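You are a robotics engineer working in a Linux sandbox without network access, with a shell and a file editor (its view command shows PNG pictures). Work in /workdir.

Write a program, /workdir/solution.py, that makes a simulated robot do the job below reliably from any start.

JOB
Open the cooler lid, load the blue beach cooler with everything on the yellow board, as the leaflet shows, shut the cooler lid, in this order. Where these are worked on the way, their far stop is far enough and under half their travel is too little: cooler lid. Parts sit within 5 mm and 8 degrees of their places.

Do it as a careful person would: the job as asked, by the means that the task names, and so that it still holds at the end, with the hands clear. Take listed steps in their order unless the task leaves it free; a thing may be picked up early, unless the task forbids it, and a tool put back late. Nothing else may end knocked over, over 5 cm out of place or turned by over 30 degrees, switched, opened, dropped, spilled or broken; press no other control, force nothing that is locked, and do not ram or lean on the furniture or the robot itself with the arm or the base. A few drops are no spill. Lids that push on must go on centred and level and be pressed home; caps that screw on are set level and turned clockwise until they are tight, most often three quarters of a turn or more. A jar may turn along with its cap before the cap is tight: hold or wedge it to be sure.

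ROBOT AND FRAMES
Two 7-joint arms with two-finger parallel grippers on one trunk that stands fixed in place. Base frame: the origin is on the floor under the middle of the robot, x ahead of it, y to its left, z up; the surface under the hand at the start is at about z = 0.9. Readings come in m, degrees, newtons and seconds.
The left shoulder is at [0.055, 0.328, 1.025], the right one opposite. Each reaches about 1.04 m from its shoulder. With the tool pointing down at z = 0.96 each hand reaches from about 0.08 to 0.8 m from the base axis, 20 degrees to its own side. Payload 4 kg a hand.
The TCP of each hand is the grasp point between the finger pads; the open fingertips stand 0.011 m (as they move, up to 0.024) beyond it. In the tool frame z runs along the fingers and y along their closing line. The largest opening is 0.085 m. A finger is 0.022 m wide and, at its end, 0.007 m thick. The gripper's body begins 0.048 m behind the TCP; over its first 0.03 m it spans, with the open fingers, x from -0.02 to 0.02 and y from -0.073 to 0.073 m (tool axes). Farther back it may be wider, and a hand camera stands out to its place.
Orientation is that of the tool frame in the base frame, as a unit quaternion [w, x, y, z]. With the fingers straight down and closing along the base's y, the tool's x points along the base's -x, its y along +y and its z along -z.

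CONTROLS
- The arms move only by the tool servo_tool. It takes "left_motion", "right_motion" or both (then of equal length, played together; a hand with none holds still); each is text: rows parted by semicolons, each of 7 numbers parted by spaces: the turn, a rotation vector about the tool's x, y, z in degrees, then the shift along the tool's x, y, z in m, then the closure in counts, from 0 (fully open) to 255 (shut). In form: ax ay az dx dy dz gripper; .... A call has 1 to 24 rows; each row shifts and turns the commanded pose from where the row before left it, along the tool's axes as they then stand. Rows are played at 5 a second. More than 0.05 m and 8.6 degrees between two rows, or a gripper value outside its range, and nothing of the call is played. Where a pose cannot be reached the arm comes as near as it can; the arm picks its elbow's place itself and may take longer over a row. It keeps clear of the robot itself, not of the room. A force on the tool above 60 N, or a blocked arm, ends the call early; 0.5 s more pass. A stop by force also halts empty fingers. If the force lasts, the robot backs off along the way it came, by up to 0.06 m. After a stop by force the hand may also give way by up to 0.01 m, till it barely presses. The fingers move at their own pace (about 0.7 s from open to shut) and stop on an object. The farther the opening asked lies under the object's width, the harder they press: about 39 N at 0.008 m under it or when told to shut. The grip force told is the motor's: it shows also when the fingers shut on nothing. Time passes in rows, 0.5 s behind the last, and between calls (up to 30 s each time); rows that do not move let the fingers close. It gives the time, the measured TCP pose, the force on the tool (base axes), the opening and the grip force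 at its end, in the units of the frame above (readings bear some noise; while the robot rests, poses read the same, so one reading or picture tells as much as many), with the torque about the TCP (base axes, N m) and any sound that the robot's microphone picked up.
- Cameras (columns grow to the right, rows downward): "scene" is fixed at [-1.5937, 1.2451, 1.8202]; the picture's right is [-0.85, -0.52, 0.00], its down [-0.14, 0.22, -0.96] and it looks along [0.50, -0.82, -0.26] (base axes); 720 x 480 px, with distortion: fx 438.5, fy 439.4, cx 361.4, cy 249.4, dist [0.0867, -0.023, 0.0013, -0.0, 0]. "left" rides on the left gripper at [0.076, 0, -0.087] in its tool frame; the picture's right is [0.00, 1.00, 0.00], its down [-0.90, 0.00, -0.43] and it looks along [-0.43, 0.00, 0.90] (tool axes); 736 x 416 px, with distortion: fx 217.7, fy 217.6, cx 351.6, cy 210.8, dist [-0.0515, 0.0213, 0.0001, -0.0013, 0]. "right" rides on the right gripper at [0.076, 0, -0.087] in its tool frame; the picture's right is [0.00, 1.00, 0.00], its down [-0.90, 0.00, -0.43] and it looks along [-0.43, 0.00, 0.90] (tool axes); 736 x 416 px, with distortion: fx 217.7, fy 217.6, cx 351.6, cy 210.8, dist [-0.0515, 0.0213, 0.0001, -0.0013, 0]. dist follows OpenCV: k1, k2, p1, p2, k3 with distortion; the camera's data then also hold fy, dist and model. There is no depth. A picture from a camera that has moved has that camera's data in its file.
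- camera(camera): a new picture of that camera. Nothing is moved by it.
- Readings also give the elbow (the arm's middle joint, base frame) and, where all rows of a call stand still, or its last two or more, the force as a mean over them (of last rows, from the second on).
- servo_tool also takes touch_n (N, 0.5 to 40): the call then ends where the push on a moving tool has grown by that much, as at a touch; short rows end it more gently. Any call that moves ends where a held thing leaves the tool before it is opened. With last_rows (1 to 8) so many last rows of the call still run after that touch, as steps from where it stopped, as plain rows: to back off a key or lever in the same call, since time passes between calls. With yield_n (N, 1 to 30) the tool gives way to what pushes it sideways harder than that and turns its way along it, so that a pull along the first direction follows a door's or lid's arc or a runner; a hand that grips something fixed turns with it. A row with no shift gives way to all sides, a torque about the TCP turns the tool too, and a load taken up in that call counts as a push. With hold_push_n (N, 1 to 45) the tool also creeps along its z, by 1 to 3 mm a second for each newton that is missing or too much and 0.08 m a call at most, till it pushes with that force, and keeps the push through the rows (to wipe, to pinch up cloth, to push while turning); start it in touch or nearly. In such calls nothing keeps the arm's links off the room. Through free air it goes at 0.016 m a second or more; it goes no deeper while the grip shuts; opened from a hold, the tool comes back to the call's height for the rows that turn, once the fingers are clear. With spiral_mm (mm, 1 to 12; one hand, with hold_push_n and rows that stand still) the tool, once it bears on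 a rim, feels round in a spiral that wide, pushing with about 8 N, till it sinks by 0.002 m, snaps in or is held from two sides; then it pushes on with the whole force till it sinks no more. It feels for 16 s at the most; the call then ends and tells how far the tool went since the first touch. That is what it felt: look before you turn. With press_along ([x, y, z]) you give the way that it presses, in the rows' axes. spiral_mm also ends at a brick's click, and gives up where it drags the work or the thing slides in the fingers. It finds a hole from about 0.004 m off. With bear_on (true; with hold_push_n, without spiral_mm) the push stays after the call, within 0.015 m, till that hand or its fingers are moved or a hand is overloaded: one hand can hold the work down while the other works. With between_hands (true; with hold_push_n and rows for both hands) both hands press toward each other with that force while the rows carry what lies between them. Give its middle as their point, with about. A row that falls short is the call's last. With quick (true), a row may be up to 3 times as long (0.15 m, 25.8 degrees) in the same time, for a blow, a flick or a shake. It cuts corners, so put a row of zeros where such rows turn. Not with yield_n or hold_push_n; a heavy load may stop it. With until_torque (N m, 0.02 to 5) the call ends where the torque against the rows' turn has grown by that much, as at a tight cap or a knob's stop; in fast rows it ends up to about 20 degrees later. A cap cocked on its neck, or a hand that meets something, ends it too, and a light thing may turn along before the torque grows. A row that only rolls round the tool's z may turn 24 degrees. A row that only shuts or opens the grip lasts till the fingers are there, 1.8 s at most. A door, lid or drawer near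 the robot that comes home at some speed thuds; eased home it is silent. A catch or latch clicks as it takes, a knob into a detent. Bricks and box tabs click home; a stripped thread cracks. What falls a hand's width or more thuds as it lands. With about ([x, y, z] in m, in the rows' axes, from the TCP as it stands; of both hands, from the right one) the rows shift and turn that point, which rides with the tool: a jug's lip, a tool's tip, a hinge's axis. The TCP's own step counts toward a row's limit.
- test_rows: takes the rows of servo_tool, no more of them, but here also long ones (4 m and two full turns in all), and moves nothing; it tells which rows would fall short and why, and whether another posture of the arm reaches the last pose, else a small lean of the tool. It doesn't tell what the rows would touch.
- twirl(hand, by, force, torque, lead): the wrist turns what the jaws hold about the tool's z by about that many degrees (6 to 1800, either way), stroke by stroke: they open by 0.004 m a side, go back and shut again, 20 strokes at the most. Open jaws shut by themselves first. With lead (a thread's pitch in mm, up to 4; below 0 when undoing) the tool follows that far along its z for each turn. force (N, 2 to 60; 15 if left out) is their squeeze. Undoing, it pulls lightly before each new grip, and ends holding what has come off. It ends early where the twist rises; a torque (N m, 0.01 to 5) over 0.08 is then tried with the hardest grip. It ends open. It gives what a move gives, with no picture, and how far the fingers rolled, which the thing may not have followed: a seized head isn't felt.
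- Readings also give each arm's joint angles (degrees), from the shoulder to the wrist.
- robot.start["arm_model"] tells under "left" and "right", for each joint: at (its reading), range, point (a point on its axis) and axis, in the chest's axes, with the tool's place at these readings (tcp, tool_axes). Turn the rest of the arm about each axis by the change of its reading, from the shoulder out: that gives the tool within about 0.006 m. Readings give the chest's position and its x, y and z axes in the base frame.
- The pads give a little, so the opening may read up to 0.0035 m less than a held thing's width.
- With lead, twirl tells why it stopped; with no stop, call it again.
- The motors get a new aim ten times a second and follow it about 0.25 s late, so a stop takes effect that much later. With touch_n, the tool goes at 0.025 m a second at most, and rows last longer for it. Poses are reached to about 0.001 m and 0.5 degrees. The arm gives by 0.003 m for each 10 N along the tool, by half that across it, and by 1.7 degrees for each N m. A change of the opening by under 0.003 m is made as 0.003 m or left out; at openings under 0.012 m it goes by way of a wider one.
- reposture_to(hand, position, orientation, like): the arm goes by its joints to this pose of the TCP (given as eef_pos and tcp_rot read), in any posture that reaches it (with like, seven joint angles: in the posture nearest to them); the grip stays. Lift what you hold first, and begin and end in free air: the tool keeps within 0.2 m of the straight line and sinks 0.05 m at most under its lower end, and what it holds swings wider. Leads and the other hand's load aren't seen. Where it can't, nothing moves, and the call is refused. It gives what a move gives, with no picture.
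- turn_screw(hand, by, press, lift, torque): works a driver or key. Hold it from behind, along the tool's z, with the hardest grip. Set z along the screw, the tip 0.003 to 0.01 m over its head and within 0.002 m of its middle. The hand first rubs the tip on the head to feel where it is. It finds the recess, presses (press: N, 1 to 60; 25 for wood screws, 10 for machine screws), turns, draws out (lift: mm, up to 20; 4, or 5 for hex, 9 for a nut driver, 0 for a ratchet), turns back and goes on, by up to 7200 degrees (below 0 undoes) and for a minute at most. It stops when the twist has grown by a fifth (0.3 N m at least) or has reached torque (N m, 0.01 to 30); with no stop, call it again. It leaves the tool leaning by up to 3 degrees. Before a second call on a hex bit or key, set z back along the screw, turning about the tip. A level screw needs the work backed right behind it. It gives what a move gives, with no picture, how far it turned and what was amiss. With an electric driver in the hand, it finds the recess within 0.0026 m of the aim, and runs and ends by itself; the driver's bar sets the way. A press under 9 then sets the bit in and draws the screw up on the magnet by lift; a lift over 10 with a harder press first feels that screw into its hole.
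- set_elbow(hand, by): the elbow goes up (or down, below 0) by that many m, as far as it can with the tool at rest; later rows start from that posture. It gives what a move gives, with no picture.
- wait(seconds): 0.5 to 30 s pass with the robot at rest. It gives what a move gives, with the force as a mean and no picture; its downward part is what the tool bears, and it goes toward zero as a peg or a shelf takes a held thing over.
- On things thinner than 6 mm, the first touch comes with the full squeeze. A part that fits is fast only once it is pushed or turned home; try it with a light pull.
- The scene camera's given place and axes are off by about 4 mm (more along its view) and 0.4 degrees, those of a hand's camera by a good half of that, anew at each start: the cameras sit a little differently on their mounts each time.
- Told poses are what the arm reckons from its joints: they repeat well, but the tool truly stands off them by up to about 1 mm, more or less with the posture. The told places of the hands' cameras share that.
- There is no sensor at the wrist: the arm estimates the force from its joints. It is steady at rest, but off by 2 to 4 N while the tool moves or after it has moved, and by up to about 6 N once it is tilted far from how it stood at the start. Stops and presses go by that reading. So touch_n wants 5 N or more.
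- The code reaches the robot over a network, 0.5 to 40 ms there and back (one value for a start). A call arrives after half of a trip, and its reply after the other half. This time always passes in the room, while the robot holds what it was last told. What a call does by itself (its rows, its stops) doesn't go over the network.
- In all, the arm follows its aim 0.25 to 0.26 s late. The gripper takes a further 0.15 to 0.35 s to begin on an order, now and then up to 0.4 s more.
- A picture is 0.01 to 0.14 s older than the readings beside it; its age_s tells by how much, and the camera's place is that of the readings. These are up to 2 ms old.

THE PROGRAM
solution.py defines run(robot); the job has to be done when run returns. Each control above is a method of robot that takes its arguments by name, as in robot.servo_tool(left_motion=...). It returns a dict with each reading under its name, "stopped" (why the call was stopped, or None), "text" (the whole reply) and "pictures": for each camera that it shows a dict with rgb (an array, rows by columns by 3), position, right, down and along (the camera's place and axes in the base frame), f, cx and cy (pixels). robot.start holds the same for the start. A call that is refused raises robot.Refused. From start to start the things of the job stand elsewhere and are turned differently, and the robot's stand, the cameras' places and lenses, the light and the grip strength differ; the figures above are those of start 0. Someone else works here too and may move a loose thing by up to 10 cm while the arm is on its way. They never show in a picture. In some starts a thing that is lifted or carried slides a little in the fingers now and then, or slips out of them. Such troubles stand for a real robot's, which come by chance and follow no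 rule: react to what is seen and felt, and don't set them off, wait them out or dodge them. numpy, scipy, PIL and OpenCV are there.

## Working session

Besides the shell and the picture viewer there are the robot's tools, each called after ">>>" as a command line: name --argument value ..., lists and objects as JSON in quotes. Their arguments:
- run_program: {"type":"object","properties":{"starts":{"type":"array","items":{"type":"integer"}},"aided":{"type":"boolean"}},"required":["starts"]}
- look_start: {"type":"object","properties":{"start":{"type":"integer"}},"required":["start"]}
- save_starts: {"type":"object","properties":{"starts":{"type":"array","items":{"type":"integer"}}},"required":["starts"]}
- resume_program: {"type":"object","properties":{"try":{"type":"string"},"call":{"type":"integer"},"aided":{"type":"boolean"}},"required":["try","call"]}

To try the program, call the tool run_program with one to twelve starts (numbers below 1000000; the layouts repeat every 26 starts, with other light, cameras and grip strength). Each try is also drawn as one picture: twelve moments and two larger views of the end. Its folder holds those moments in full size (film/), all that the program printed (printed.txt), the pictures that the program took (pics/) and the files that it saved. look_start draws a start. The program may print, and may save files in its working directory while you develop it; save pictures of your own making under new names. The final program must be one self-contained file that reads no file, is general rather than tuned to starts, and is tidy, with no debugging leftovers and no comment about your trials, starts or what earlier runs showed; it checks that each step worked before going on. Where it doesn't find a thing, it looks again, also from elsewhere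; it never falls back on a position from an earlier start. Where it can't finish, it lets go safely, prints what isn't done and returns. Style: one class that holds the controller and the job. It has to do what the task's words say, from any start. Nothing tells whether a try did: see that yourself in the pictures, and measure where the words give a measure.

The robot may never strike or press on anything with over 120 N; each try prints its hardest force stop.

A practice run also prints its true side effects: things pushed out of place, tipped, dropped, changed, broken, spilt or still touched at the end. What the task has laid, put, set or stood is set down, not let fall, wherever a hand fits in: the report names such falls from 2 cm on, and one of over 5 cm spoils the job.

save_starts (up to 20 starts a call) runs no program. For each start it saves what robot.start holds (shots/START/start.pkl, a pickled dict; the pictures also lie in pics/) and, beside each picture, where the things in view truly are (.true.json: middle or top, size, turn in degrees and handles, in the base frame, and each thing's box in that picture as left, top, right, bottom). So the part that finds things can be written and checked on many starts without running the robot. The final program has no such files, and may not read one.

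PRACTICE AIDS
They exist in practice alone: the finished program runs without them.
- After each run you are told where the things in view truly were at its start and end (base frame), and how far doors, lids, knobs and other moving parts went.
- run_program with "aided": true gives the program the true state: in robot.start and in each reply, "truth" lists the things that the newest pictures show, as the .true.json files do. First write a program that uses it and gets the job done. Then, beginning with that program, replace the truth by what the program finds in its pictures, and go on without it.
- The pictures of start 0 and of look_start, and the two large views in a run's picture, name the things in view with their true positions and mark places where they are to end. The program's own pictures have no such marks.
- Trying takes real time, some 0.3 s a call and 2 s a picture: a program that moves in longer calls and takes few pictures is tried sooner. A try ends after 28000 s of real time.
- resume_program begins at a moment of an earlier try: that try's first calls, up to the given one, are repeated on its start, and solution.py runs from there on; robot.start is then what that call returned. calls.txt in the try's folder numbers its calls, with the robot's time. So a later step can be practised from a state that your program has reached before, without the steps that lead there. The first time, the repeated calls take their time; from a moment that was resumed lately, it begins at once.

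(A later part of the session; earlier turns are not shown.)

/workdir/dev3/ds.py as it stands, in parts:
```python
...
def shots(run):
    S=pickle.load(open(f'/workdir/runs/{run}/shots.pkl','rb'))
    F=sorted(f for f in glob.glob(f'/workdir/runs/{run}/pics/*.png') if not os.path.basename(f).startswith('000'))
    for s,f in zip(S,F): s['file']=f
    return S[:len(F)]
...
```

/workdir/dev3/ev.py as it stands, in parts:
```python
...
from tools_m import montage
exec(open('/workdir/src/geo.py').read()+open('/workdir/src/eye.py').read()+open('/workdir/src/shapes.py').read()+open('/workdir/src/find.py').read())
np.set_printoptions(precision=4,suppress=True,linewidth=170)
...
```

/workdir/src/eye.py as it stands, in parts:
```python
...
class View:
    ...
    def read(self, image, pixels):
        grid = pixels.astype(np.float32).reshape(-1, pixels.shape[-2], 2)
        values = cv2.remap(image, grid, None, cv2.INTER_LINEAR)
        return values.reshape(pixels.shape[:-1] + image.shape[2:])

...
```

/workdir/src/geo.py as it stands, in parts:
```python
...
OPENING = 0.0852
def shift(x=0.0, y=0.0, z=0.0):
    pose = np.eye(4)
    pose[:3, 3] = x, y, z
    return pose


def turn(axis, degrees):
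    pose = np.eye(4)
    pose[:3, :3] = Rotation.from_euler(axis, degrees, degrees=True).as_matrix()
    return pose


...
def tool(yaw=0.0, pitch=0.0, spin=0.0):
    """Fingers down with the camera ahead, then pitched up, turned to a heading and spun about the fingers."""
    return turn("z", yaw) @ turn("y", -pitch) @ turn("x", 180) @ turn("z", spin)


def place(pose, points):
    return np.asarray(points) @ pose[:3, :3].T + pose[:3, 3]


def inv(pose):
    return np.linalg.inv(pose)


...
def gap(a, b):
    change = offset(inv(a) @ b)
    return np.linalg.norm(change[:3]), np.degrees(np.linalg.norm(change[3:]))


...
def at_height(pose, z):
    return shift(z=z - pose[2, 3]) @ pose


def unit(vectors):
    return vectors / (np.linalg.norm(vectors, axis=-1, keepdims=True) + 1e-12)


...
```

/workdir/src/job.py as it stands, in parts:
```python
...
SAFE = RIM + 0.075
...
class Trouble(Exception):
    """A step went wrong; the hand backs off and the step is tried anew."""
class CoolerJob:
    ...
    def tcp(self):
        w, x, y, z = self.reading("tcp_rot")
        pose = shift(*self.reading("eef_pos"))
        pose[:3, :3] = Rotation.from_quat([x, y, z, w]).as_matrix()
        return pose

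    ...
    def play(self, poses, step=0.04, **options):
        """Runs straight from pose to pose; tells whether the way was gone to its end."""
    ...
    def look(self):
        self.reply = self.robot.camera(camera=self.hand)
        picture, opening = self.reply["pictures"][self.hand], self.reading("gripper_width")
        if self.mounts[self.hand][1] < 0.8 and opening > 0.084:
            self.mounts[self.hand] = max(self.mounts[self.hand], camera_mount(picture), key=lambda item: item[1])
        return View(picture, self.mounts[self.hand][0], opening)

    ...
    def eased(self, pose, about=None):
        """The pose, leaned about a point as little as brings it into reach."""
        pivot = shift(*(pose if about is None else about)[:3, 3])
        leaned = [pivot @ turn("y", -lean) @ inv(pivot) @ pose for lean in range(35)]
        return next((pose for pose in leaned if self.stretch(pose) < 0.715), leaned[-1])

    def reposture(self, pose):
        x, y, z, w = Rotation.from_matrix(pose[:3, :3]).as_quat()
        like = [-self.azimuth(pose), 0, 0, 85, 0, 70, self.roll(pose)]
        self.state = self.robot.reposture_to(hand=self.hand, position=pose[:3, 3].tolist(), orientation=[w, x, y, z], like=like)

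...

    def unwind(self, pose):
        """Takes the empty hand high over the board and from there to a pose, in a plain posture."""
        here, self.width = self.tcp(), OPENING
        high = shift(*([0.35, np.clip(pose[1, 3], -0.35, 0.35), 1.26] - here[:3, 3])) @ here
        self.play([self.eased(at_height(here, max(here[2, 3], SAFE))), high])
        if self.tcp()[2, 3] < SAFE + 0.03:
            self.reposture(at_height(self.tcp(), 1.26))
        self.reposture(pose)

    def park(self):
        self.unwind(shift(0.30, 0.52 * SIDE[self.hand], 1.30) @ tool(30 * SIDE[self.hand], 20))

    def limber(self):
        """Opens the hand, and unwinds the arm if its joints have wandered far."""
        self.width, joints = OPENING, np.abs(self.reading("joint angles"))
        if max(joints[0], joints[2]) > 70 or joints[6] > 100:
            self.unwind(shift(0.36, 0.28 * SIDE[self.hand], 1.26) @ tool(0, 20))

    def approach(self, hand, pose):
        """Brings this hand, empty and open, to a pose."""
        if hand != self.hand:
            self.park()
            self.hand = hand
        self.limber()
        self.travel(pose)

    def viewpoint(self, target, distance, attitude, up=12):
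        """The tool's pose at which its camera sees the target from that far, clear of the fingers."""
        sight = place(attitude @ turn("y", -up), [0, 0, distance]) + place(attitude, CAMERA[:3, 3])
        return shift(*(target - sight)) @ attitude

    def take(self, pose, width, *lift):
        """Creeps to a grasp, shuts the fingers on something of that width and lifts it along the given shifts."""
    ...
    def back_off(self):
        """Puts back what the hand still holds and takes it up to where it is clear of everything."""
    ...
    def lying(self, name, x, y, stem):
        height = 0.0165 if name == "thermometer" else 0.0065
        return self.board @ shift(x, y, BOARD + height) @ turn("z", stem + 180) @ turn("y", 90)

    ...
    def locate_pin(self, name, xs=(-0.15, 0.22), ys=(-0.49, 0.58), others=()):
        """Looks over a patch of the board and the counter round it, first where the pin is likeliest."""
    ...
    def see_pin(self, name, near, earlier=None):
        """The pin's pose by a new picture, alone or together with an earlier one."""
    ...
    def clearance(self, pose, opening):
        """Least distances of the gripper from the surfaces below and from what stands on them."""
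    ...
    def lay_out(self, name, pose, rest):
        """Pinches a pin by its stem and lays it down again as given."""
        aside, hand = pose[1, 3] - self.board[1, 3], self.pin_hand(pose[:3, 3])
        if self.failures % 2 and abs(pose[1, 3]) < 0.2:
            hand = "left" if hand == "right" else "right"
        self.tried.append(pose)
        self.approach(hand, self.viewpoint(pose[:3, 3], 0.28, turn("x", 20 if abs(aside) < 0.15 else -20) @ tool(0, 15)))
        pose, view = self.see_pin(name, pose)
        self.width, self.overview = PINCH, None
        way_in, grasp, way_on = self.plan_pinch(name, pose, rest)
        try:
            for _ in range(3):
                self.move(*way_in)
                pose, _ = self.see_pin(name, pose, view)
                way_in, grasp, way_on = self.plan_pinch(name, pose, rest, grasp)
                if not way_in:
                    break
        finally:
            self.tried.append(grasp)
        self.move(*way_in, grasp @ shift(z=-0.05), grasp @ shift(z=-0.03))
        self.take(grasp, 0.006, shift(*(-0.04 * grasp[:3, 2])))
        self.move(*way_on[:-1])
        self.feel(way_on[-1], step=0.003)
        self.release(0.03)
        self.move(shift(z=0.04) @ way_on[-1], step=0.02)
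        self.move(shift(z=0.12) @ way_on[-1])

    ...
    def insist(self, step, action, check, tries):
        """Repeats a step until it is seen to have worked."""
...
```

>>> resume_program --try "033_start61" --call 194 --aided true

```text
start 61: the program ran to its end; ended at 414 s after 57 calls; force stops 0; side effects: none; picture: runs/034_start61/film.png
truly, at the start (base frame, m): cooler lid middle [0.703, -0.255, 1.078], turned to -0.0 degrees (shut 0.0, open 108.0); cooler insert middle [0.416, -0.183, 0.973], turned 95.0 degrees; warming stone middle [0.436, 0.012, 0.965], turned -90.0 degrees; warming stone middle [0.433, -0.348, 0.965], turned -90.0 degrees; yellow tortilla pack middle [0.433, -0.423, 0.965], turned -90.0 degrees; blue tortilla pack middle [0.437, 0.167, 0.965], turned -90.0 degrees; red tortilla pack middle [0.432, -0.503, 0.965], turned -90.0 degrees; green tortilla pack middle [0.436, 0.087, 0.965], turned -90.0 degrees; table marker middle [0.355, 0.265, 0.918], turned -75.0 degrees; cooler handle middle [0.607, -0.255, 1.0], turned to 112.0 degrees (shut 112.0, open 0.0); yellow parts board middle [0.434, -0.168, 0.922], turned -90.0 degrees; dial middle [0.64, 0.29, 0.948], turned to 0.0 degrees (shut 0.0, open 355.0); kitchen timer middle [0.64, 0.29, 0.917], turned -100.0 degrees; beach cooler middle [0.705, -0.255, 0.982], turned -90.0 degrees; middle drawer middle [0.469, -0.368, 0.754], slid to 0.0 (shut 0.0, open 0.38)
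truly, at the end (base frame, m): cooler lid middle [0.861, -0.258, 1.166], turned to 108.0 degrees (shut 0.0, open 108.0); cooler insert middle [0.709, -0.258, 0.979], turned 90.0 degrees; warming stone middle [0.71, -0.149, 0.991], turned -90.0 degrees; warming stone middle [0.71, -0.368, 0.991], turned -90.0 degrees; yellow tortilla pack middle [0.711, -0.179, 0.991], turned -90.0 degrees; blue tortilla pack middle [0.71, -0.223, 0.991], turned -90.0 degrees; red tortilla pack middle [0.71, -0.293, 0.991], turned -90.0 degrees; green tortilla pack middle [0.707, -0.337, 0.991], turned -90.0 degrees; dial thermometer middle [0.409, -0.089, 0.941], turned 21.0 degrees; table marker middle [0.355, 0.265, 0.918], turned -75.0 degrees; yellow parts board middle [0.434, -0.168, 0.922], turned -90.0 degrees; cooler handle middle [0.611, -0.257, 1.0], turned to 112.0 degrees (shut 112.0, open 0.0); tortilla middle [0.665, 0.05, 0.906], its own corners [[0.718, 0.005, 0.906], [0.71, 0.103, 0.906], [0.611, 0.095, 0.906], [0.62, -0.004, 0.906]], 100% lying open; white plate middle [0.665, 0.05, 0.91], turned -90.0 degrees; beach cooler middle [0.709, -0.257, 0.982], turned -90.0 degrees; left drawer middle [0.469, 0.105, 0.754], slid to 0.0 (shut 0.0, open 0.38)
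truly, parts that move: cooler lid turns from 0 (shut) to 108 (open) degrees: -0 at the start, -0 to 108 on the way, 108 at the end; cooler handle turns from 112 (shut) to 0 (open) degrees: 112 at the start, 112 to 112 on the way, 112 at the end; dial turns from 0 (shut) to 355 (open) degrees: 0 at the start, 0 to 0 on the way, 0 at the end; middle drawer slides from 0 (shut) to 380 (open) mm: 0 at the start, 0 to 0 on the way, 0 at the end; press lever turns from 0 (shut) to 183 (open) degrees: 183 at the start, 183 to 183 on the way, 183 at the end; left drawer slides from 0 (shut) to 380 (open) mm: 0 at the start, 0 to 0 on the way, 0 at the end; right drawer slides from 0 (shut) to 380 (open) mm: 0 at the start, 0 to 0 on the way, 0 at the end
thermometer: it found no way there; nothing moved
   at 361 shot 2 load_pin>approach>limber>unwind>reposture>call>_answer
thermometer: the right hand did not get where it was sent
   at 364 shot 2 is_loaded>look_inside>travel>move
thermometer: the right hand did not get where it was sent
   at 367 shot 2 is_loaded>look_inside>travel>move
thermometer: the part slipped out of the fingers
   at 410 shot 6 load_pin>lay_out>move>play>play
False
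```

```bash
cd /workdir && cut -c1-250 runs/034_start61/log.txt
```

```text
 329.0 STEP thermometer
 331.9 move travel r [ 0.39  -0.488  1.179] e [-0.8 -0.4  0.9] F [0.3, 0.7, -0.7] w 0.0853 0.1 J [ 8 -4 37 87 -5 83 30] 
 331.9   LOOK 0 thermometer locate_pin<locate_pin
 331.9      locate thermometer [0.432, -0.539, 0.941] -173.0 180 err [ 2.4 -1.8 -0.2] -1
 334.9 move travel r [ 0.369 -0.481  1.091] e [ 0.2  0.3 -0.3] F [0.2, 0.1, 1.1] w 0.0853 0.0 J [ 10 -11  18 113  24  61   2] 
 334.9   LOOK 1 thermometer see_pin<see_pin
 334.9      pin thermometer [0.432, -0.539, 0.941] -173.0 180 err [ 1.9 -1.  -0.7] -1
 341.4 move lay_out r [ 0.434 -0.464  1.027] e [1.  0.3 0. ] F [-1.1, -0.6, 3.3] w 0.0157 0.0 J [ 21  18  10 108  45  72  57] 
 341.4   LOOK 2 thermometer see_pin<see_pin
 341.4      pin thermometer [0.432, -0.539, 0.941] -173.0 180 err [ 1.9 -1.  -0.7] -1
 343.2 move lay_out r [ 0.434 -0.504  0.988] e [-0.9 -0.9 -0.1] F [-2.4, -0.5, 2.1] w 0.0157 0.1 J [ 16  20  12 113  48  62  56] 
 344.9 feel take r [ 0.434 -0.525  0.967] e [ 0.8  0.5 -0.1] F [-1.7, -0.8, 2.4] w 0.0157 0.1 J [ 14  22  13 115  51  57  54] 
 346.2 grip take r [ 0.435 -0.525  0.967] e [ 0.   0.  -0.1] F [-2.0, -1.0, 2.3] w 0.0061 27.3 J [ 14  22  13 115  51  57  53] 
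 347.7 move take r [ 0.434 -0.496  0.995] e [-2.  -1.8  0.1] F [-0.5, -6.3, 3.4] w 0.0061 27.5 J [ 17  20  12 113  48  64  55] 
 353.9 move lay_out r [ 0.431 -0.041  0.974] e [-0.4  2.1  5.4] F [-0.6, -1.2, 1.7] w 0.0061 27.4 J [  71   51   35   62   10   99 -124] 
 355.6 feel lay_out r [ 0.431 -0.041  0.944] e [-0.4  2.  24.5] F [-1.4, -1.3, 2.5] w 0.0061 27.9 J [  71   52   34   63   10   98 -124] stopped in row 6 (right hand): the force on the tool changed by as much as was asked; the commanded pose now l
 356.7 feel lay_out r [ 0.431 -0.041  0.944] e [-0.7  1.7 24.1] F [-1.3, -1.6, 1.6] w 0.0061 28.0 J [  71   52   34   63   10   98 -124] stopped in row 3 (right hand): the force on the tool changed by as much as was asked; the commanded pose now l
 357.8 grip release r [ 0.431 -0.04   0.968] e [0.1 0.1 0.1] F [-1.3, -1.6, 1.9] w 0.0299 0.0 J [  71   52   34   63   10   98 -124] 
 358.6 move lay_out r [ 0.431 -0.041  0.984] e [ 0.6 -1.  -0.2] F [-0.8, -1.7, 0.2] w 0.0299 0.0 J [  71   51   35   62   10  100 -124] 
 359.7 move lay_out r [ 0.431 -0.041  1.064] e [-0.9  0.7  0.8] F [-1.8, 0.0, 0.5] w 0.0299 0.1 J [  70   48   36   53   13  111 -118] 
 361.2 unwind limber r [ 0.35 -0.28  1.26] e [  80.1  239.5 -140.5] F [-0.3, -0.8, 0.3] w 0.0853 0.1 J [  75   52   63   44    0  118 -103]  right hand out of reach, approached as far as the arm can: row 2 (row 2: joint 6 at its end (1 is at the shou
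 361.2 TROUBLE it found no way there; nothing moved ['load_pin', 'approach', 'limber', 'unwind', 'reposture', 'call', '_answer']
 361.9 back_off back_off r [ 0.43 -0.04  1.16] e [  0.    0.  -37.2] F [-0.4, -0.8, 0.7] w 0.0853 0.0 J [  76   51   63   44    0  117 -103]  right hand out of reach, approached as far as the arm can: row 1 (row 1: joint 6 at its end (1 is at the sho
 362.6 grip back_off r [ 0.43  -0.04   1.122] e [ 0.1  0.  -0.1] F [-0.3, -0.7, 0.7] w 0.0853 0.1 J [  76   52   63   44    0  117 -103] 
 363.3 unwind limber r [ 0.35 -0.28  1.26] e [  80.1  239.4 -135.8] F [-0.9, -0.1, 1.1] w 0.0853 0.0 J [  76   51   63   44    0  117 -103]  right hand out of reach, approached as far as the arm can: row 1 (row 1: joint 6 at its end (1 is at the shou
 364.0 move travel r [ 0.645 -0.258  1.176] e [-214.7  217.4  -48.5] F [-1.5, 0.0, 0.9] w 0.0853 0.1 J [  77   52   66   44   -1  117 -101]  right hand out of reach, approached as far as the arm can: row 1 (row 1: joint 6 at its end (1 is at the shou
 364.0 TROUBLE the right hand did not get where it was sent ['is_loaded', 'look_inside', 'travel', 'move']
 364.8 back_off back_off r [ 0.43  -0.041  1.168] e [ -0.3   0.1 -37.9] F [-1.6, -0.4, 0.1] w 0.0853 0.0 J [  76   51   64   44    0  118 -102]  right hand out of reach, approached as far as the arm can: row 1 (row 1: joint 6 at its end (1 is at the 
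 365.4 grip back_off r [ 0.43  -0.041  1.13 ] e [ 0.1 -0.1 -0.1] F [-1.5, -0.4, 0.1] w 0.0853 0.1 J [  76   51   64   44    0  118 -102] 
 366.2 unwind limber r [ 0.35 -0.28  1.26] e [  79.8  239.  -127. ] F [-1.4, -0.4, -0.1] w 0.0853 0.1 J [  76   50   64   44    0  117 -102]  right hand out of reach, approached as far as the arm can: row 1 (row 1: joint 6 at its end (1 is at the sho
 366.9 move travel r [ 0.645 -0.258  1.176] e [-215.3  216.9  -40.2] F [-1.4, -1.0, 0.2] w 0.0853 0.0 J [  77   51   66   44    0  117 -101]  right hand out of reach, approached as far as the arm can: row 1 (row 1: joint 6 at its end (1 is at the sho
 366.9 TROUBLE the right hand did not get where it was sent ['is_loaded', 'look_inside', 'travel', 'move']
 367.6 back_off back_off r [ 0.429 -0.041  1.176] e [ -0.3   1.  -37.5] F [-1.1, -1.7, -0.2] w 0.0853 0.1 J [  77   51   66   44    0  118 -101]  right hand out of reach, approached as far as the arm can: row 1 (row 1: joint 6 at its end (1 is at the
 368.3 grip back_off r [ 0.429 -0.04   1.139] e [-0.1  0.   0. ] F [-1.1, -1.7, -0.2] w 0.0853 0.1 J [  77   51   66   44    0  118 -101] 
 370.4 unwind limber r [ 0.35 -0.28  1.26] e [ 1.4 -0.2 -0.3] F [-2.0, 0.6, 1.1] w 0.0853 0.1 J [ 105   13   77   78   32  110 -100] 
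 378.8 move travel r [ 0.645 -0.258  1.176] e [-0.2  0.8  0.3] F [0.0, -0.1, 1.6] w 0.0853 0.1 J [  0  21 -14  62  11  73 -13] 
 378.8   LOOK 3 thermometer look_inside<is_loaded
 381.2 move travel r [ 0.392 -0.268  1.16 ] e [-0.4  1.7 -0.4] F [0.6, 0.2, 1.5] w 0.0853 0.0 J [-20  -8  -8  99 -26  79  13] 
 381.2   LOOK 4 thermometer locate_pin<locate_pin
 381.2      locate thermometer [0.437, -0.094, 0.941] 19.0 180 err [ 2.8 -0.3  0.6] 0
 384.4 unwind park r [ 0.35 -0.35  1.26] e [ 0.3 -0.8 -0.8] F [0.9, 1.4, -0.2] w 0.0853 0.0 J [-26  -7   6  80 -26 104  21] 
 392.1 move travel l [ 0.375 -0.154  1.092] e [ 0.2 -0.1 -0.1] F [-0.9, -0.8, -1.9] w 0.0853 0.0 J [ 66  52  -9  22  31 118 -58] 
 392.1   LOOK 5 thermometer see_pin<see_pin
 392.1      pin thermometer [0.437, -0.094, 0.941] 19.0 180 err [ 0.1  0.2 -0.2] 0
 402.2 move lay_out l [ 0.368 -0.075  1.026] e [-0.1  0.1  0.1] F [-0.6, 0.6, 0.7] w 0.0159 0.2 J [ 46  19 -36 110  69  55  74] 
 402.2   LOOK 6 thermometer see_pin<see_pin
 402.2      pin thermometer [0.437, -0.094, 0.941] 19.0 180 err [ 0.2 -0.4 -0.6] -1
 404.8 move lay_out l [ 0.406 -0.087  0.986] e [ 1.   0.6 -1.1] F [-0.5, 0.8, 0.9] w 0.0159 0.0 J [ 45  25 -33 109  75  52  71] 
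 406.6 feel take l [ 0.426 -0.092  0.965] e [-0.1 -0.4  0.2] F [-1.1, 0.3, 0.3] w 0.0159 0.0 J [ 45  29 -31 108  79  50  69] 
 407.7 grip take l [ 0.426 -0.092  0.965] e [0. 0. 0.] F [-1.1, 0.2, -0.1] w 0.0061 27.3 J [ 45  29 -31 108  79  50  69] 
 409.2 move take l [ 0.399 -0.086  0.994] e [-0.3 -0.6  1.4] F [-0.2, 1.4, -0.6] w 0.0061 0.0 J [ 46  24 -33 109  73  53  72] 
 409.9 move lay_out l [ 0.432 -0.044  0.971] e [-57.6 -32.7  29.5] F [0.1, 0.7, -0.9] w 0.0 23.7 J [ 46  21 -34 111  71  53  70] stopped in row 2 (left hand): the held thing left the tool; the commanded pose is now the measured one
 409.9 TROUBLE the part slipped out of the fingers ['load_pin', 'lay_out', 'move', 'play', 'play']
 410.6 grip back_off l [ 0.374 -0.077  1.001] e [-0.4 -0.1 -0.1] F [-0.8, 1.0, -1.4] w 0.0 23.2 J [ 46  21 -34 111  71  53  70] 
 412.7 back_off back_off l [ 0.374 -0.077  1.14 ] e [ 0.  -0.1  0.3] F [-0.1, 1.2, 0.2] w 0.0 23.4 J [ 41  12 -39  94  52  64  97] 
 414.2 grip back_off l [ 0.374 -0.077  1.14 ] e [0.2 0.  0. ] F [0.1, 1.2, 0.5] w 0.0853 0.1 J [ 41  12 -39  94  52  64  97] 
```

```bash
cd /workdir && for f in runs/*/log.txt; do awk -v f=$f '/STEP/{step=$0; sub(/.*STEP /,"",step)} /grip take/{t0=$1; z0=$0} /left the tool/{print f, step, $1-t0, $2,$3,$5,$6,$7,$8}' $f; done | cut -c6-150; ls runs | cut -d_ -f1 | uniq -c | tr '\n' ' '
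```

```text
017_start0/log.txt  381.9 move l 0.337 -0.086 1.079] e
018_start4/log.txt  326.2 move r 0.381 -0.077 1.155] e
018_start5/log.txt  404.7 move r 0.052 1.153] e [
018_start8/log.txt  104.7 move r 0.025 1.067] e [0.5
021_start0/log.txt left stone 1.5 move take [ 0.343 -0.02 1.068]
022_start19/log.txt marker 2.2 move load_pin [ 0.638 -0.206 1.169]
022_start20/log.txt thermometer 11.4 feel lower [ 0.754 -0.258 1.077]
026_start21/log.txt insert 2.5 move take [ 0.383 -0.144 1.082]
026_start21/log.txt right stone 1.6 move take [ 0.393 -0.28 1.067]
026_start21/log.txt blue pack 3.3 move load_pack [ 0.632 -0.166 1.2
026_start5/log.txt yellow pack 3 move load_pack [0.647 0.008 1.2 ]
029_start9/log.txt yellow pack 1.7 move take [ 0.41 -0.422 1.061]
031_start26/log.txt shut the lid 1.2 back_off back_off [ 0.777 -0.251 1.32
031_start26/log.txt shut the lid 1.1 back_off back_off [ 0.778 -0.25 1.32
031_start26/log.txt shut the lid 1.4 back_off back_off [ 0.782 -0.248 1.32
031_start26/log.txt shut the lid 1.3 back_off back_off [ 0.786 -0.249 1.321]
031_start44/log.txt yellow pack 3 move load_pack [0.585 0.008 1.202] e
033_start61/log.txt thermometer 2.7 move lay_out [ 0.435 -0.067 0.978]
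034_start61/log.txt thermometer 2.2 move lay_out [ 0.432 -0.044 0.971]
      1 003       1 004       1 005       1 006       1 007       1 008       1 009       1 010       1 011       1 012       3 013       1 014       1 015       1 016       4 017      10 018       3 019       1 020       4 021       9 022       1 023       1 024       4 025       8 026       1 027       1 028      12 029       1 030       8 031       1 032       6 033       1 034 
```

```bash
cd /workdir && python3 - <<'E'
p='src/job.py'; s=open(p).read()
old=s[s.index("    def unwind(self"):s.index("    def park(self")]
new='''    def unwind(self, pose):
        """Takes the empty hand high over the board and from there to a pose, in a plain posture."""
        here, self.width = self.tcp(), OPENING
        high = shift(*([0.35, np.clip(pose[1, 3], -0.35, 0.35), 1.26] - here[:3, 3])) @ here
        if not self.play([self.eased(at_height(here, max(here[2, 3], SAFE))), plumbed(high)]):
            here = plumbed(self.tcp())
            self.play([self.eased(at_height(here, here[2, 3] + 0.02)), self.eased(at_height(here, 1.22))])
        if self.tcp()[2, 3] < SAFE + 0.03:
            self.reposture(self.eased(at_height(plumbed(here), 1.26)))
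        self.reposture(pose)

'''
s=s.replace(old,new)
s=s.replace("if max(joints[0], joints[2]) > 70 or joints[6] > 100:","if max(joints[0], joints[2]) > 70 or joints[5] > 112 or joints[6] > 100:")
s=s.replace("""        self.take(grasp, 0.006, shift(*(-0.04 * grasp[:3, 2])))
""","""        roofed = self.clearance(shift(z=0.04) @ grasp, 0.006)[1] < 0.004
        self.take(grasp, 0.006, shift(*(-0.04 * grasp[:3, 2])) if roofed else shift(z=0.04))
""")
open(p,'w').write(s)
p='src/geo.py'; s=open(p).read()
s=s.replace('''def unit(vectors):''','''def plumbed(pose):
    """The tool's pose, turned the short way until the fingers point down and a little ahead."""
    fingers, wanted = pose[:3, 2], tool(0, 15)[:3, 2]
    turned = pose.copy()
    turned[:3, :3] = Rotation.from_rotvec(unit(np.cross(fingers, wanted)) * np.arccos(min(fingers @ wanted, 1))).as_matrix() @ pose[:3, :3]
    return turned


def unit(vectors):''')
open(p,'w').write(s)
E
cat > dev3/x6.py <<'E'
def practice(j, name=NAME, seed=SEED, count=COUNT):
    rng = np.random.default_rng(seed)
    rest = j.lying(name, 0, 0.085, 98)
    def at_rest(pose):
        return gap(pose, rest)[0] < 0.03 and pose[:3, 2] @ rest[:3, 2] > 0.94 and pose[:3, 0] @ rest[:3, 0] > 0.9
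    st = {}
    def fetch():
        st["ok"] = False
        pose = j.locate_pin(name)
        if pose is None: raise Trouble("not found")
        if not at_rest(pose):
            j.lay_out(name, pose, rest); j.likely[name] = 0.0
        j.approach("right", j.viewpoint(rest[:3, 3], 0.25, tool(90, 35)))
        pose, view = j.see_pin(name, rest)
        if not at_rest(pose): raise Trouble("did not stay")
        st["ok"] = True; st["pose"] = pose
    for k in range(count):
        st["ok"] = False
        t = j.state["time_s"]
        if not j.insist(name, fetch, lambda: st["ok"], 7): print("FAILED", k); return
        print("ok", k, j.failures, round(j.state["time_s"] - t))
        if k == count - 1: return
        for _ in range(8):
            sg = -1 if name == "thermometer" else 1
            y = sg * rng.uniform(0.1, 0.43); x = rng.uniform(-0.03, 0.07)
            goal = shift(z=rng.uniform(0.05, 0.075)) @ j.lying(name, x, y, rng.uniform(0, 360)) @ turn("y", rng.uniform(-25, 25))
            j.failures = 0; j.tried = []
            if sg > 0: j.pin_hand = lambda p: "left"
            try:
                j.lay_out(name, st["pose"], goal); j.likely[name] = 0.32 * sg; break
            except Trouble as e:
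                print("  staging:", e); j.back_off()
                if "get at" not in str(e): break
            finally:
                j.__dict__.pop("pin_hand", None)
        j.state = j.robot.wait(seconds=1.0); j.look()
        t = [t for t in j.last if name in t["name"]]
        print("  dropped", [(place(inv(j.board), t["centre"]).round(3).tolist(), t["yaw"], t.get("tilt")) for t in t])
E
(echo 'NAME,SEED,COUNT="thermometer",1,14'; cat dev3/x6.py) > dev3/_x.py; python3 dev3/res.py 033_start61 43 dev3/_x.py
```

```text
1432 lines
/workdir/runs/033_start61/pics/226_right.png 328.0 look_inside<is_loaded
194 328.0 s camera
```

>>> resume_program --try "033_start61" --call 194 --aided true

```text
start 61: the program ran to its end; ended at 1457 s after 604 calls; force stops 0; side effects: tortilla plate was pushed out of place; tortilla was pushed out of place; picture: runs/035_start61/film.png
truly, at the start (base frame, m): cooler lid middle [0.703, -0.255, 1.078], turned to -0.0 degrees (shut 0.0, open 108.0); cooler insert middle [0.416, -0.183, 0.973], turned 95.0 degrees; warming stone middle [0.436, 0.012, 0.965], turned -90.0 degrees; warming stone middle [0.433, -0.348, 0.965], turned -90.0 degrees; yellow tortilla pack middle [0.433, -0.423, 0.965], turned -90.0 degrees; blue tortilla pack middle [0.437, 0.167, 0.965], turned -90.0 degrees; red tortilla pack middle [0.432, -0.503, 0.965], turned -90.0 degrees; green tortilla pack middle [0.436, 0.087, 0.965], turned -90.0 degrees; table marker middle [0.355, 0.265, 0.918], turned -75.0 degrees; cooler handle middle [0.607, -0.255, 1.0], turned to 112.0 degrees (shut 112.0, open 0.0); yellow parts board middle [0.434, -0.168, 0.922], turned -90.0 degrees; dial middle [0.64, 0.29, 0.948], turned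 to 0.0 degrees (shut 0.0, open 355.0); kitchen timer middle [0.64, 0.29, 0.917], turned -100.0 degrees; beach cooler middle [0.705, -0.255, 0.982], turned -90.0 degrees; middle drawer middle [0.469, -0.368, 0.754], slid to 0.0 (shut 0.0, open 0.38)
truly, at the end (base frame, m): cooler lid middle [0.83, -0.213, 1.166], turned to 108.0 degrees (shut 0.0, open 108.0); cooler insert middle [0.708, -0.121, 0.979], turned 52.0 degrees; warming stone middle [0.775, -0.035, 0.991], turned -128.0 degrees; warming stone middle [0.641, -0.209, 0.991], turned -128.0 degrees; yellow tortilla pack middle [0.758, -0.06, 0.991], turned -128.0 degrees; blue tortilla pack middle [0.73, -0.094, 0.991], turned -127.0 degrees; red tortilla pack middle [0.687, -0.149, 0.991], turned -127.0 degrees; green tortilla pack middle [0.658, -0.183, 0.991], turned -128.0 degrees; dial thermometer middle [1.071, -0.417, 0.916], turned 175.0 degrees; table marker middle [0.355, 0.265, 0.918], turned -75.0 degrees; cooler handle middle [0.633, -0.058, 1.0], turned to 112.0 degrees (shut 112.0, open 0.0); yellow parts board middle [0.434, -0.168, 0.922], turned -90.0 degrees; beach cooler middle [0.71, -0.119, 0.982], turned -128.0 degrees; tortilla middle [0.694, 0.148, 0.906], its own corners [[0.757, 0.118, 0.906], [0.724, 0.21, 0.906], [0.63, 0.178, 0.906], [0.664, 0.084, 0.906]], 100% lying open; white plate middle [0.695, 0.155, 0.91], turned -72.0 degrees
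truly, parts that move: cooler lid turns from 0 (shut) to 108 (open) degrees: -0 at the start, -0 to 108 on the way, 108 at the end; cooler handle turns from 112 (shut) to 0 (open) degrees: 112 at the start, 112 to 112 on the way, 112 at the end; dial turns from 0 (shut) to 355 (open) degrees: 0 at the start, 0 to 0 on the way, 0 at the end; middle drawer slides from 0 (shut) to 380 (open) mm: 0 at the start, 0 to 0 on the way, 0 at the end; press lever turns from 0 (shut) to 183 (open) degrees: 183 at the start, 183 to 183 on the way, 183 at the end; right drawer slides from 0 (shut) to 380 (open) mm: 0 at the start, 0 to 0 on the way, 0 at the end; left drawer slides from 0 (shut) to 380 (open) mm: 0 at the start, 0 to 0 on the way, 0 at the end
_pin>see_pin
thermometer: the thermometer is no longer where it was
   at 736 shot 44 lay_out>see_pin>see_pin
754 OFF locate thermometer [133. 281. -22.] -34
757 OFF pin thermometer [113. 266. -27.] -49
thermometer: the thermometer is no longer where it was
   at 764 shot 50 lay_out>see_pin>see_pin
783 OFF locate thermometer [  0.  -4. -22.] -34
793 OFF pin thermometer [  1.  -3. -13.] -14
ok 4 5 147
  dropped [([-0.018, -0.317, 0.948], -8.0, 125)]
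thermometer: the thermometer is no longer where it was
   at 850 shot 60 lay_out>see_pin>see_pin
857 OFF pin thermometer [  2.  -5. -22.] -35
863 OFF pin thermometer [  1.   1. -14.] -15
ok 5 1 46
  dropped [([0.015, -0.317, 0.948], -47.0, 123)]
933 OFF locate thermometer [  1.  -5. -22.] -33
thermometer: the thermometer is no longer where it was
   at 943 shot 70 lay_out>see_pin>see_pin
960 OFF pin thermometer [ -0.  -4. -13.] -13
ok 6 1 55
  dropped [([-0.008, -0.272, 0.948], 66.0, 127)]
1020 OFF locate thermometer [  2.   6. -26.] -52
1030 OFF pin thermometer [  2.  -1. -13.] -17
ok 7 0 44
  dropped [([-0.077, -0.383, 0.926], -111.0, 90)]
ok 8 0 38
  dropped [([0.636, -0.245, 0.914], 175.0, 90)]
1183 OFF locate thermometer [-520.  292.   12.] 0
1187 OFF pin thermometer [-541.  294.   21.] 20
thermometer: the thermometer is no longer where it was
   at 1192 shot 97 lay_out>see_pin>see_pin
1205 OFF locate thermometer [-519.  293.   12.] 0
thermometer: the left hand did not get where it was sent
   at 1217 shot 100 lay_out>approach>travel>move
1248 OFF locate thermometer [-518.  293.   12.] 0
1257 OFF pin thermometer [-541.  296.   12.] 0
thermometer: the thermometer is no longer where it was
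   at 1263 shot 108 lay_out>see_pin>see_pin
1292 OFF locate thermometer [-696.  715.   12.] 0
1296 OFF pin thermometer [-699.  721.    0.] -33
1302 OFF pin thermometer [-699.  728.    7.] -17
thermometer: the fingers did not close on the part
   at 1308 shot 116 lay_out>take
1346 OFF locate thermometer [-522.  286.   12.] 0
1353 OFF pin thermometer [-541.  299.   21.] 19
thermometer: the thermometer is no longer where it was
   at 1361 shot 124 lay_out>see_pin>see_pin
1398 OFF locate thermometer [-521.  286.   12.] 0
thermometer: the left hand did not get where it was sent
   at 1403 shot 130 lay_out>approach>travel>move
1438 OFF locate thermometer [-518.  294.   12.] 0
1447 OFF pin thermometer [-541.  294.   20.] 20
thermometer: the thermometer is no longer where it was
   at 1452 shot 138 lay_out>see_pin>see_pin
FAILED 9
```

```bash
cd /workdir && head -40 runs/035_start61/printed.txt; awk '$1>1140 && $1<1262' runs/035_start61/log.txt | cut -c1-230 | grep -v "LOOK" | tail -48
```

```text
ok 0 0 45
  dropped [([0.21, -0.283, 0.914], -11.0, 90)]
ok 1 0 61
  staging: the part slipped out of the fingers
   at 494 shot 17 move>play>play
  dropped [([-0.01, 0.06, 0.939], 69.0, 180)]
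ok 2 0 44
  dropped [([0.015, -0.352, 0.947], -74.0, 124)]
591 OFF locate thermometer [  3.   2. -21.] -34
601 OFF pin thermometer [ -1.  -1. -13.] -14
ok 3 0 52
  dropped [([-0.016, -0.237, 0.948], 111.0, 124)]
668 OFF locate thermometer [ -0.  -4. -22.] -34
thermometer: the thermometer is no longer where it was
   at 679 shot 35 lay_out>see_pin>see_pin
thermometer: the thermometer is no longer where it was
   at 696 shot 38 lay_out>see_pin>see_pin
703 OFF locate thermometer [ -0.  -4. -22.] -34
707 OFF pin thermometer [  4. -11. -22.] -34
thermometer: the thermometer is no longer where it was
   at 713 shot 41 lay_out>see_pin>see_pin
thermometer: the thermometer is no longer where it was
   at 736 shot 44 lay_out>see_pin>see_pin
754 OFF locate thermometer [133. 281. -22.] -34
757 OFF pin thermometer [113. 266. -27.] -49
thermometer: the thermometer is no longer where it was
   at 764 shot 50 lay_out>see_pin>see_pin
783 OFF locate thermometer [  0.  -4. -22.] -34
793 OFF pin thermometer [  1.  -3. -13.] -14
ok 4 5 147
  dropped [([-0.018, -0.317, 0.948], -8.0, 125)]
thermometer: the thermometer is no longer where it was
   at 850 shot 60 lay_out>see_pin>see_pin
857 OFF pin thermometer [  2.  -5. -22.] -35
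863 OFF pin thermometer [  1.   1. -14.] -15
ok 5 1 46
  dropped [([0.015, -0.317, 0.948], -47.0, 123)]
933 OFF locate thermometer [  1.  -5. -22.] -33
thermometer: the thermometer is no longer where it was
   at 943 shot 70 lay_out>see_pin>see_pin
1146.3 move travel r [ 0.373 -0.141  1.093] e [-0.3 -0.1  0.9] F [-1.4, -2.3, 0.6] w 0.0853 0.0 J [ -2  -8 -18 110 -19  58 -12] 
1146.3      pin thermometer [0.435, -0.067, 0.928] -172.0 90 err [ 2.2 -0.1 -0.4] 0
1152.0 move lay_out r [ 0.437 -0.062  1.029] e [ 0.4 -0.7 -0.7] F [-1.6, 0.3, 0.7] w 0.0159 0.2 J [  22   23  -20   82    8   76 -125] 
1152.0      pin thermometer [0.435, -0.067, 0.928] -172.0 90 err [ 1.7 -0.  -0.3] 0
1153.9 move lay_out r [ 0.436 -0.062  0.974] e [-0.5  0.6 -0.2] F [-1.5, -1.7, 1.0] w 0.0159 0.1 J [  23   26  -19   89    8   67 -126] 
1155.6 feel take r [ 0.436 -0.062  0.944] e [ 0.4 -0.1 -0.1] F [-1.1, -1.1, 1.8] w 0.0159 0.1 J [  22   28  -20   92   10   62 -127] 
1156.7 grip take r [ 0.436 -0.062  0.944] e [ 0.   0.  -0.2] F [-1.1, -1.1, 1.9] w 0.0055 26.8 J [  22   28  -20   92   10   62 -127] 
1158.2 move take r [ 0.436 -0.062  0.984] e [ 0.2 -0.6  0.3] F [-2.4, -0.9, -1.5] w 0.0055 26.8 J [  22   25  -20   88    9   69 -126] 
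1161.5 move lay_out r [ 0.489 -0.466  1.046] e [ 1.   0.2 -1.2] F [1.2, 0.1, -0.6] w 0.0055 27.0 J [-35  27 -12  75 -10  87 -62] 
1164.0 feel lay_out r [ 0.489 -0.466  1.016] e [-0.4 -0.6 -0.8] F [1.4, 0.2, 0.8] w 0.0055 27.5 J [-35  27 -11  80 -10  82 -60] 
1165.3 grip release r [ 0.488 -0.466  1.015] e [0.4 0.6 0.8] F [1.1, -0.3, 0.6] w 0.0299 0.1 J [-35  27 -12  80 -10  82 -60]  heard: thud
1166.5 move lay_out r [ 0.489 -0.466  1.056] e [0.4 0.  0.5] F [-1.0, 0.0, -0.1] w 0.0299 0.0 J [-34  26 -11  74 -10  88 -62] 
1167.4 move lay_out r [ 0.489 -0.466  1.136] e [ 0.   0.7 -1.3] F [-0.4, -1.4, -1.8] w 0.0299 0.0 J [-33  25 -10  61 -10 102 -65] 
1168.9 STEP thermometer
1173.0 move travel r [ 0.39  -0.488  1.179] e [ 0.   0.1 -0.1] F [-0.4, -0.1, 0.6] w 0.0853 0.1 J [-49  -2 -15  86  -9  84  33] 
1175.4 move travel r [ 0.39  -0.389  1.16 ] e [-0.3  0.1 -0.2] F [-2.0, -3.1, 1.1] w 0.0853 0.1 J [-44 -11 -43  98  14  74   1] 
1179.2 move travel r [ 0.392 -0.168  1.179] e [ 0.5 -0.1  1. ] F [-1.7, -1.7, 1.3] w 0.0853 0.1 J [-36   0 -67  84   7  84 -31] 
1182.9 move travel r [ 0.392 -0.268  1.16 ] e [ 0.5 -0.4  0.1] F [-1.0, 1.6, -0.8] w 0.0853 0.1 J [-44  -8 -26  98 -29  81  17] 
1182.9      locate thermometer [1.071, -0.417, 0.916] 175.0 90 err [-519.7  292.4   11.6] 0
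1186.6 move travel r [ 0.472 -0.179  1.093] e [ 0.3  0.1 -0.6] F [-1.6, -0.7, 1.8] w 0.0853 0.0 J [-29   7 -42  98 -13  58  -9] 
1186.6      pin thermometer [1.071, -0.417, 0.916] 175.0 90 err [-540.5  293.6   20.6] 20
1192.1 move lay_out r [ 0.496 -0.13   1.031] e [0.2 0.7 0.4] F [-2.3, -0.2, 0.6] w 0.0165 0.1 J [-10  15 -47 101  24  49  -1] 
1192.1 TROUBLE the thermometer is no longer where it was ['lay_out', 'see_pin', 'see_pin']
1194.6 back_off back_off r [ 0.496 -0.129  1.14 ] e [-1.4 -0.6 -0.2] F [-1.6, -1.1, -2.3] w 0.0165 0.0 J [-13  11 -49  86  17  66   7] 
1196.3 grip back_off r [ 0.495 -0.13   1.14 ] e [-0.1  0.  -0.6] F [-1.5, -1.2, -1.5] w 0.0853 0.1 J [-12  11 -49  86  17  66   7] 
1198.6 move travel r [ 0.39  -0.389  1.16 ] e [-0.4 -0.4  1. ] F [-2.0, 0.8, 0.6] w 0.0853 0.1 J [-31  -9 -34  98  18  76  -3] 
1202.0 move travel r [ 0.39  -0.488  1.179] e [0.3 0.2 0.4] F [-1.7, 0.0, 0.5] w 0.0853 0.0 J [-40  -2  -7  86  -8  83  33] 
1205.2 move travel r [ 0.392 -0.268  1.16 ] e [0.6 0.9 1.2] F [-1.7, -0.4, -0.7] w 0.0853 0.1 J [-30  -8 -15  98 -27  80  14] 
1205.2      locate thermometer [1.071, -0.417, 0.916] 175.0 90 err [-519.3  292.8   11.6] 0
1208.6 unwind park r [ 0.35 -0.35  1.26] e [ 0.  -0.8 -0.2] F [-1.9, 0.1, -0.1] w 0.0853 0.0 J [-34 -12 -19  78  -8  98   7] 
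1217.1 move travel l [ 0.473 -0.178  1.093] e [-0.6  0.8 28.7] F [0.6, -1.2, 0.2] w 0.0853 0.1 J [ 68  63 -27   1  71 116 -49]  left hand out of reach, approached as far as the arm can: row 24 (row 24: joint 4, 6 at its end (1 is 
1217.1 TROUBLE the left hand did not get where it was sent ['lay_out', 'approach', 'travel', 'move']
1218.6 back_off back_off l [ 0.472 -0.177  1.161] e [0.4 1.  1.2] F [0.7, -0.3, -1.3] w 0.0853 0.0 J [ 69  52 -18  28  68 105 -67] 
1219.3 grip back_off l [ 0.473 -0.176  1.162] e [ 0.  -0.1 -0.2] F [0.7, -0.2, -1.4] w 0.0853 0.0 J [ 69  52 -18  28  68 105 -67] 
1223.0 unwind park l [0.35 0.35 1.26] e [-2.4 -0.4 -0.7] F [-0.3, -0.5, 0.0] w 0.0853 0.1 J [ 13 -12  12  80   2  97   0] 
1227.0 move travel r [ 0.39  -0.488  1.179] e [-0.1  0.3 -0.5] F [-3.0, -0.7, 1.5] w 0.0853 0.1 J [17 -5 45 87 -3 83 28] 
1229.7 move travel r [ 0.39  -0.389  1.16 ] e [-0.2  0.2  0.8] F [-2.0, -0.7, 0.9] w 0.0853 0.0 J [ 26  -9  11  99  27  80 -14] 
1233.4 move travel r [ 0.392 -0.168  1.179] e [-1.2 -0.5  0.1] F [-2.4, -0.9, 0.2] w 0.0853 0.0 J [ 33  -2   0  86   8  84 -32] 
1236.5 move travel r [ 0.392 -0.268  1.16 ] e [ 0.2  0.2 -0.4] F [-1.7, 0.5, -0.3] w 0.0853 0.1 J [ 25 -10  30 100 -18  76   4] 
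1239.7 unwind park r [ 0.35 -0.35  1.26] e [-0.4  0.   0.4] F [-1.4, -0.7, 0.6] w 0.0853 0.1 J [ 23 -13  19  79   5  98  -8] 
1244.6 move travel l [0.394 0.152 1.179] e [ 0.2 -0.3  0.2] F [0.0, -0.9, 0.5] w 0.0853 0.1 J [  4   1 -32  83   9  84 -35] 
1248.0 move travel l [0.394 0.251 1.16 ] e [-0.7  0.7 -0.7] F [0.1, -0.6, 1.4] w 0.0853 0.0 J [  5  -8  10  99 -22  76   6] 
1248.0      locate thermometer [1.071, -0.417, 0.916] 175.0 90 err [-517.6  293.3   11.6] 0
1251.3 unwind park l [0.35 0.35 1.26] e [ 0.4 -0.9  0.5] F [-0.1, -1.5, 0.1] w 0.0853 0.1 J [  3 -11   6  78   0  98  -3] 
1257.2 move travel r [ 0.475 -0.176  1.093] e [ 0.3 -0.4  1.4] F [-1.0, 0.0, 0.4] w 0.0853 0.1 J [ 22   4  16  99 -21  61  -2] 
1257.2      pin thermometer [1.071, -0.417, 0.916] 175.0 90 err [-541.4  295.7   11.6] 0
```

```bash
cd /workdir && cat > dev3/q1.py <<'E'
exec(open('/workdir/dev3/ev.py').read())
S=shots(sys.argv[1]); last=None
for i,s in enumerate(S):
    t=[t for t in s['truth'] if t['name'] in('beach cooler',)]
    if t and (last is None or np.linalg.norm(np.array(t[0]['centre'])-last)>0.002): last=np.array(t[0]['centre']); print(i,s['time'],s['tag'],last,t[0]['yaw'])
E
python3 dev3/q1.py 035_start61; awk '$1>1262 && $1<1410' runs/035_start61/log.txt | cut -c1-200 | grep -v "LOOK" | grep -v locate | tail -42
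```

```text
0 331.9 locate_pin<locate_pin [ 0.709 -0.257  0.982] -90.0
15 469.6 see_pin<see_pin [ 0.71  -0.119  0.982] -128.0
1288.1 move travel l [0.394 0.251 1.16 ] e [ 0.7  0.5 -1.2] F [-0.5, 1.2, 0.8] w 0.0853 0.1 J [ -3  -8   4  99 -23  77   6] 
1291.6 move travel l [0.394 0.152 1.179] e [ 0.1 -0.1 -0.5] F [1.0, -0.1, -1.7] w 0.0853 0.1 J [ 11   0 -24  84   9  83 -35] 
1295.7 move travel l [0.31  0.343 1.093] e [-1.2  0.2  1.4] F [-0.8, 1.2, 0.6] w 0.0853 0.1 J [ -5 -17  21 116 -19  75  27] 
1295.7      pin thermometer [1.071, -0.417, 0.916] 175.0 90 err [-6.986e+02  7.210e+02  2.000e-01] -33
1302.0 move lay_out l [0.372 0.36  1.001] e [0.  0.4 0.3] F [-1.0, 0.2, 0.7] w 0.0165 0.1 J [ -6  15  33 110 -33  82 141] 
1302.0      pin thermometer [1.071, -0.417, 0.916] 175.0 90 err [-698.9  728.     6.7] -17
1304.1 move lay_out l [0.371 0.34  0.961] e [ 0.4 -0.2 -0.4] F [-0.4, 1.4, 0.4] w 0.0165 0.0 J [ -3  17  33 116 -36  74 143] 
1305.8 feel take l [0.372 0.324 0.935] e [-0.3 -0.1  0.1] F [-0.4, 0.3, 0.9] w 0.0165 0.1 J [ -2  19  32 119 -39  69 145] 
1307.1 grip take l [0.372 0.324 0.935] e [-0.1  0.1  0. ] F [-0.3, 0.7, 1.0] w 0.0 21.3 J [ -3  19  32 120 -39  69 145] 
1308.2 grip take l [0.371 0.324 0.935] e [0.1 0.  0. ] F [-0.4, 0.7, 1.1] w 0.0159 0.0 J [ -3  19  32 120 -39  69 145] 
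1308.2 TROUBLE the fingers did not close on the part ['lay_out', 'take']
1311.1 back_off back_off l [0.372 0.324 1.14 ] e [ 0.6 -0.6  0.3] F [-0.4, 0.0, 0.1] w 0.0159 0.1 J [  0   4  30  94 -30  98 118] 
1312.6 grip back_off l [0.372 0.324 1.14 ] e [ 0.5  0.4 -0.3] F [-0.4, -0.1, 0.2] w 0.0853 0.1 J [  0   4  30  94 -30  98 118] 
1315.1 unwind limber l [0.35 0.28 1.26] e [ 0.  -0.7 -1.3] F [-0.3, 0.8, 0.7] w 0.0847 0.1 J [ 15 -10   1  78   4  98  72] 
1321.6 unwind park l [0.35 0.35 1.26] e [-0.3 -0.7  0.1] F [0.1, -0.1, 1.1] w 0.0853 0.0 J [ -6 -11   0  78  -2  98   6] 
1325.0 move travel r [ 0.39  -0.488  1.179] e [ 0.  -0.9 -0.7] F [-3.7, 0.4, 0.3] w 0.0847 0.2 J [18 -5 46 87 -3 83 28] 
1327.4 move travel r [ 0.39  -0.389  1.16 ] e [-0.1  0.  -0. ] F [-1.9, -2.1, 1.6] w 0.0847 0.1 J [ 26  -9  12  99  27  80 -14] 
1331.2 move travel r [ 0.392 -0.168  1.179] e [-0.6  0.1  0.3] F [-1.0, -1.3, 0.2] w 0.0847 0.1 J [ 33  -2   0  86   8  84 -33] 
1334.6 move travel r [ 0.392 -0.268  1.16 ] e [ 0.2  0.4 -0.3] F [-2.0, 1.4, 0.4] w 0.0847 0.2 J [ 25 -10  29  99 -18  76   4] 
1337.8 unwind park r [ 0.35 -0.35  1.26] e [ 0.8 -0.8  0.5] F [-3.6, 0.2, -0.2] w 0.0847 0.0 J [ 22 -12  19  79   4  98  -8] 
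1342.2 move travel l [0.394 0.152 1.179] e [ 0.5 -0.1  0.3] F [-0.4, -0.5, 1.0] w 0.0853 0.0 J [  4   1 -31  83   9  84 -35] 
1345.7 move travel l [0.394 0.251 1.16 ] e [-0.1  0.3  0.3] F [-1.3, -0.2, 1.0] w 0.0847 0.0 J [  4  -8  10  99 -22  76   6] 
1348.8 unwind park l [0.35 0.35 1.26] e [ 1.   0.1 -0.5] F [-0.2, 0.1, -0.4] w 0.0847 0.1 J [  2 -11   6  78   0  98  -2] 
1353.4 move travel r [ 0.476 -0.203  1.093] e [ 0.1  0.  -1.5] F [-1.7, -0.2, 0.8] w 0.0847 0.1 J [ 22   4  19 100 -22  62   3] 
1353.4      pin thermometer [1.071, -0.417, 0.916] 175.0 90 err [-541.3  299.4   20.7] 19
1361.2 move lay_out r [ 0.494 -0.156  1.022] e [ 0.5 -0.2  0.9] F [-1.8, -0.6, 1.1] w 0.0159 0.0 J [  22    6   16  115  -40   37 -113] 
1361.2 TROUBLE the thermometer is no longer where it was ['lay_out', 'see_pin', 'see_pin']
1363.9 back_off back_off r [ 0.494 -0.156  1.14 ] e [-1.1  0.5 -0.2] F [-1.5, 1.1, -0.4] w 0.0159 0.1 J [  24    0   16   99  -25   55 -132] 
1365.6 grip back_off r [ 0.493 -0.155  1.14 ] e [0.1 0.6 0.4] F [-1.6, 0.8, -0.5] w 0.0853 0.1 J [  24    0   16   99  -25   55 -132] 
1367.5 unwind limber r [ 0.35 -0.28  1.26] e [ 0.5 -0.9  0.3] F [-0.4, 0.6, -1.0] w 0.0853 0.0 J [  29  -11   11   78    6   98 -153] 
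1377.3 move travel r [ 0.39  -0.389  1.16 ] e [-0.9  0.   0.1] F [-2.7, -0.1, 1.8] w 0.0853 0.0 J [ -6  -8 -14  98  22  78  -8] 
1380.4 move travel r [ 0.39  -0.488  1.179] e [ 0.3 -0.1  0.1] F [-2.6, -0.1, 0.2] w 0.0853 0.1 J [-17  -3  15  87  -7  83  31] 
1383.3 move travel r [ 0.392 -0.268  1.16 ] e [-1.1 -0.  -0.4] F [0.6, -1.9, 0.8] w 0.0853 0.1 J [ -8  -8   3  99 -24  78  11] 
1386.5 move travel r [ 0.392 -0.168  1.179] e [ 0.2  0.1 -0.6] F [0.0, -0.4, 0.2] w 0.0853 0.1 J [  6  -1 -26  85   8  84 -31] 
1390.0 unwind park r [ 0.35 -0.35  1.26] e [-0.6 -0.6 -0.5] F [-1.6, 0.6, -0.6] w 0.0853 0.0 J [ -6 -11   0  78  -2  98   6] 
1394.7 move travel l [0.394 0.251 1.16 ] e [-0.6 -0.3 -1.1] F [-1.0, 0.4, 1.4] w 0.0847 0.1 J [ -3  -8   4  99 -23  77   7] 
1398.3 move travel l [0.394 0.152 1.179] e [ 0.1 -0.3  0. ] F [0.2, 0.1, 0.4] w 0.0853 0.0 J [ 11   1 -24  84   9  84 -35] 
1403.4 move travel l [ 0.476 -0.204  1.093] e [-1.1  1.3 42.7] F [-0.3, 0.3, 0.1] w 0.0847 0.0 J [ 72  64 -16   2  68 111 -53]  left hand out of reach, approached as far as the arm can: row 12 (row 12
1403.4 TROUBLE the left hand did not get where it was sent ['lay_out', 'approach', 'travel', 'move']
1405.0 back_off back_off l [ 0.475 -0.202  1.175] e [-0.9 -0.1  0.5] F [0.5, 0.6, -1.0] w 0.0847 0.1 J [ 73  54 -12  28  73 103 -71] 
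1405.7 grip back_off l [ 0.474 -0.202  1.176] e [ 0.   0.  -0.2] F [0.5, 0.5, -1.1] w 0.0847 0.0 J [ 73  54 -12  28  73 103 -71] 
1409.0 unwind limber l [0.35 0.28 1.26] e [-2.6 -0.5 -0.5] F [0.3, -0.1, 0.0] w 0.0853 0.1 J [ 22 -11   6  79   5  98 -17] 
```

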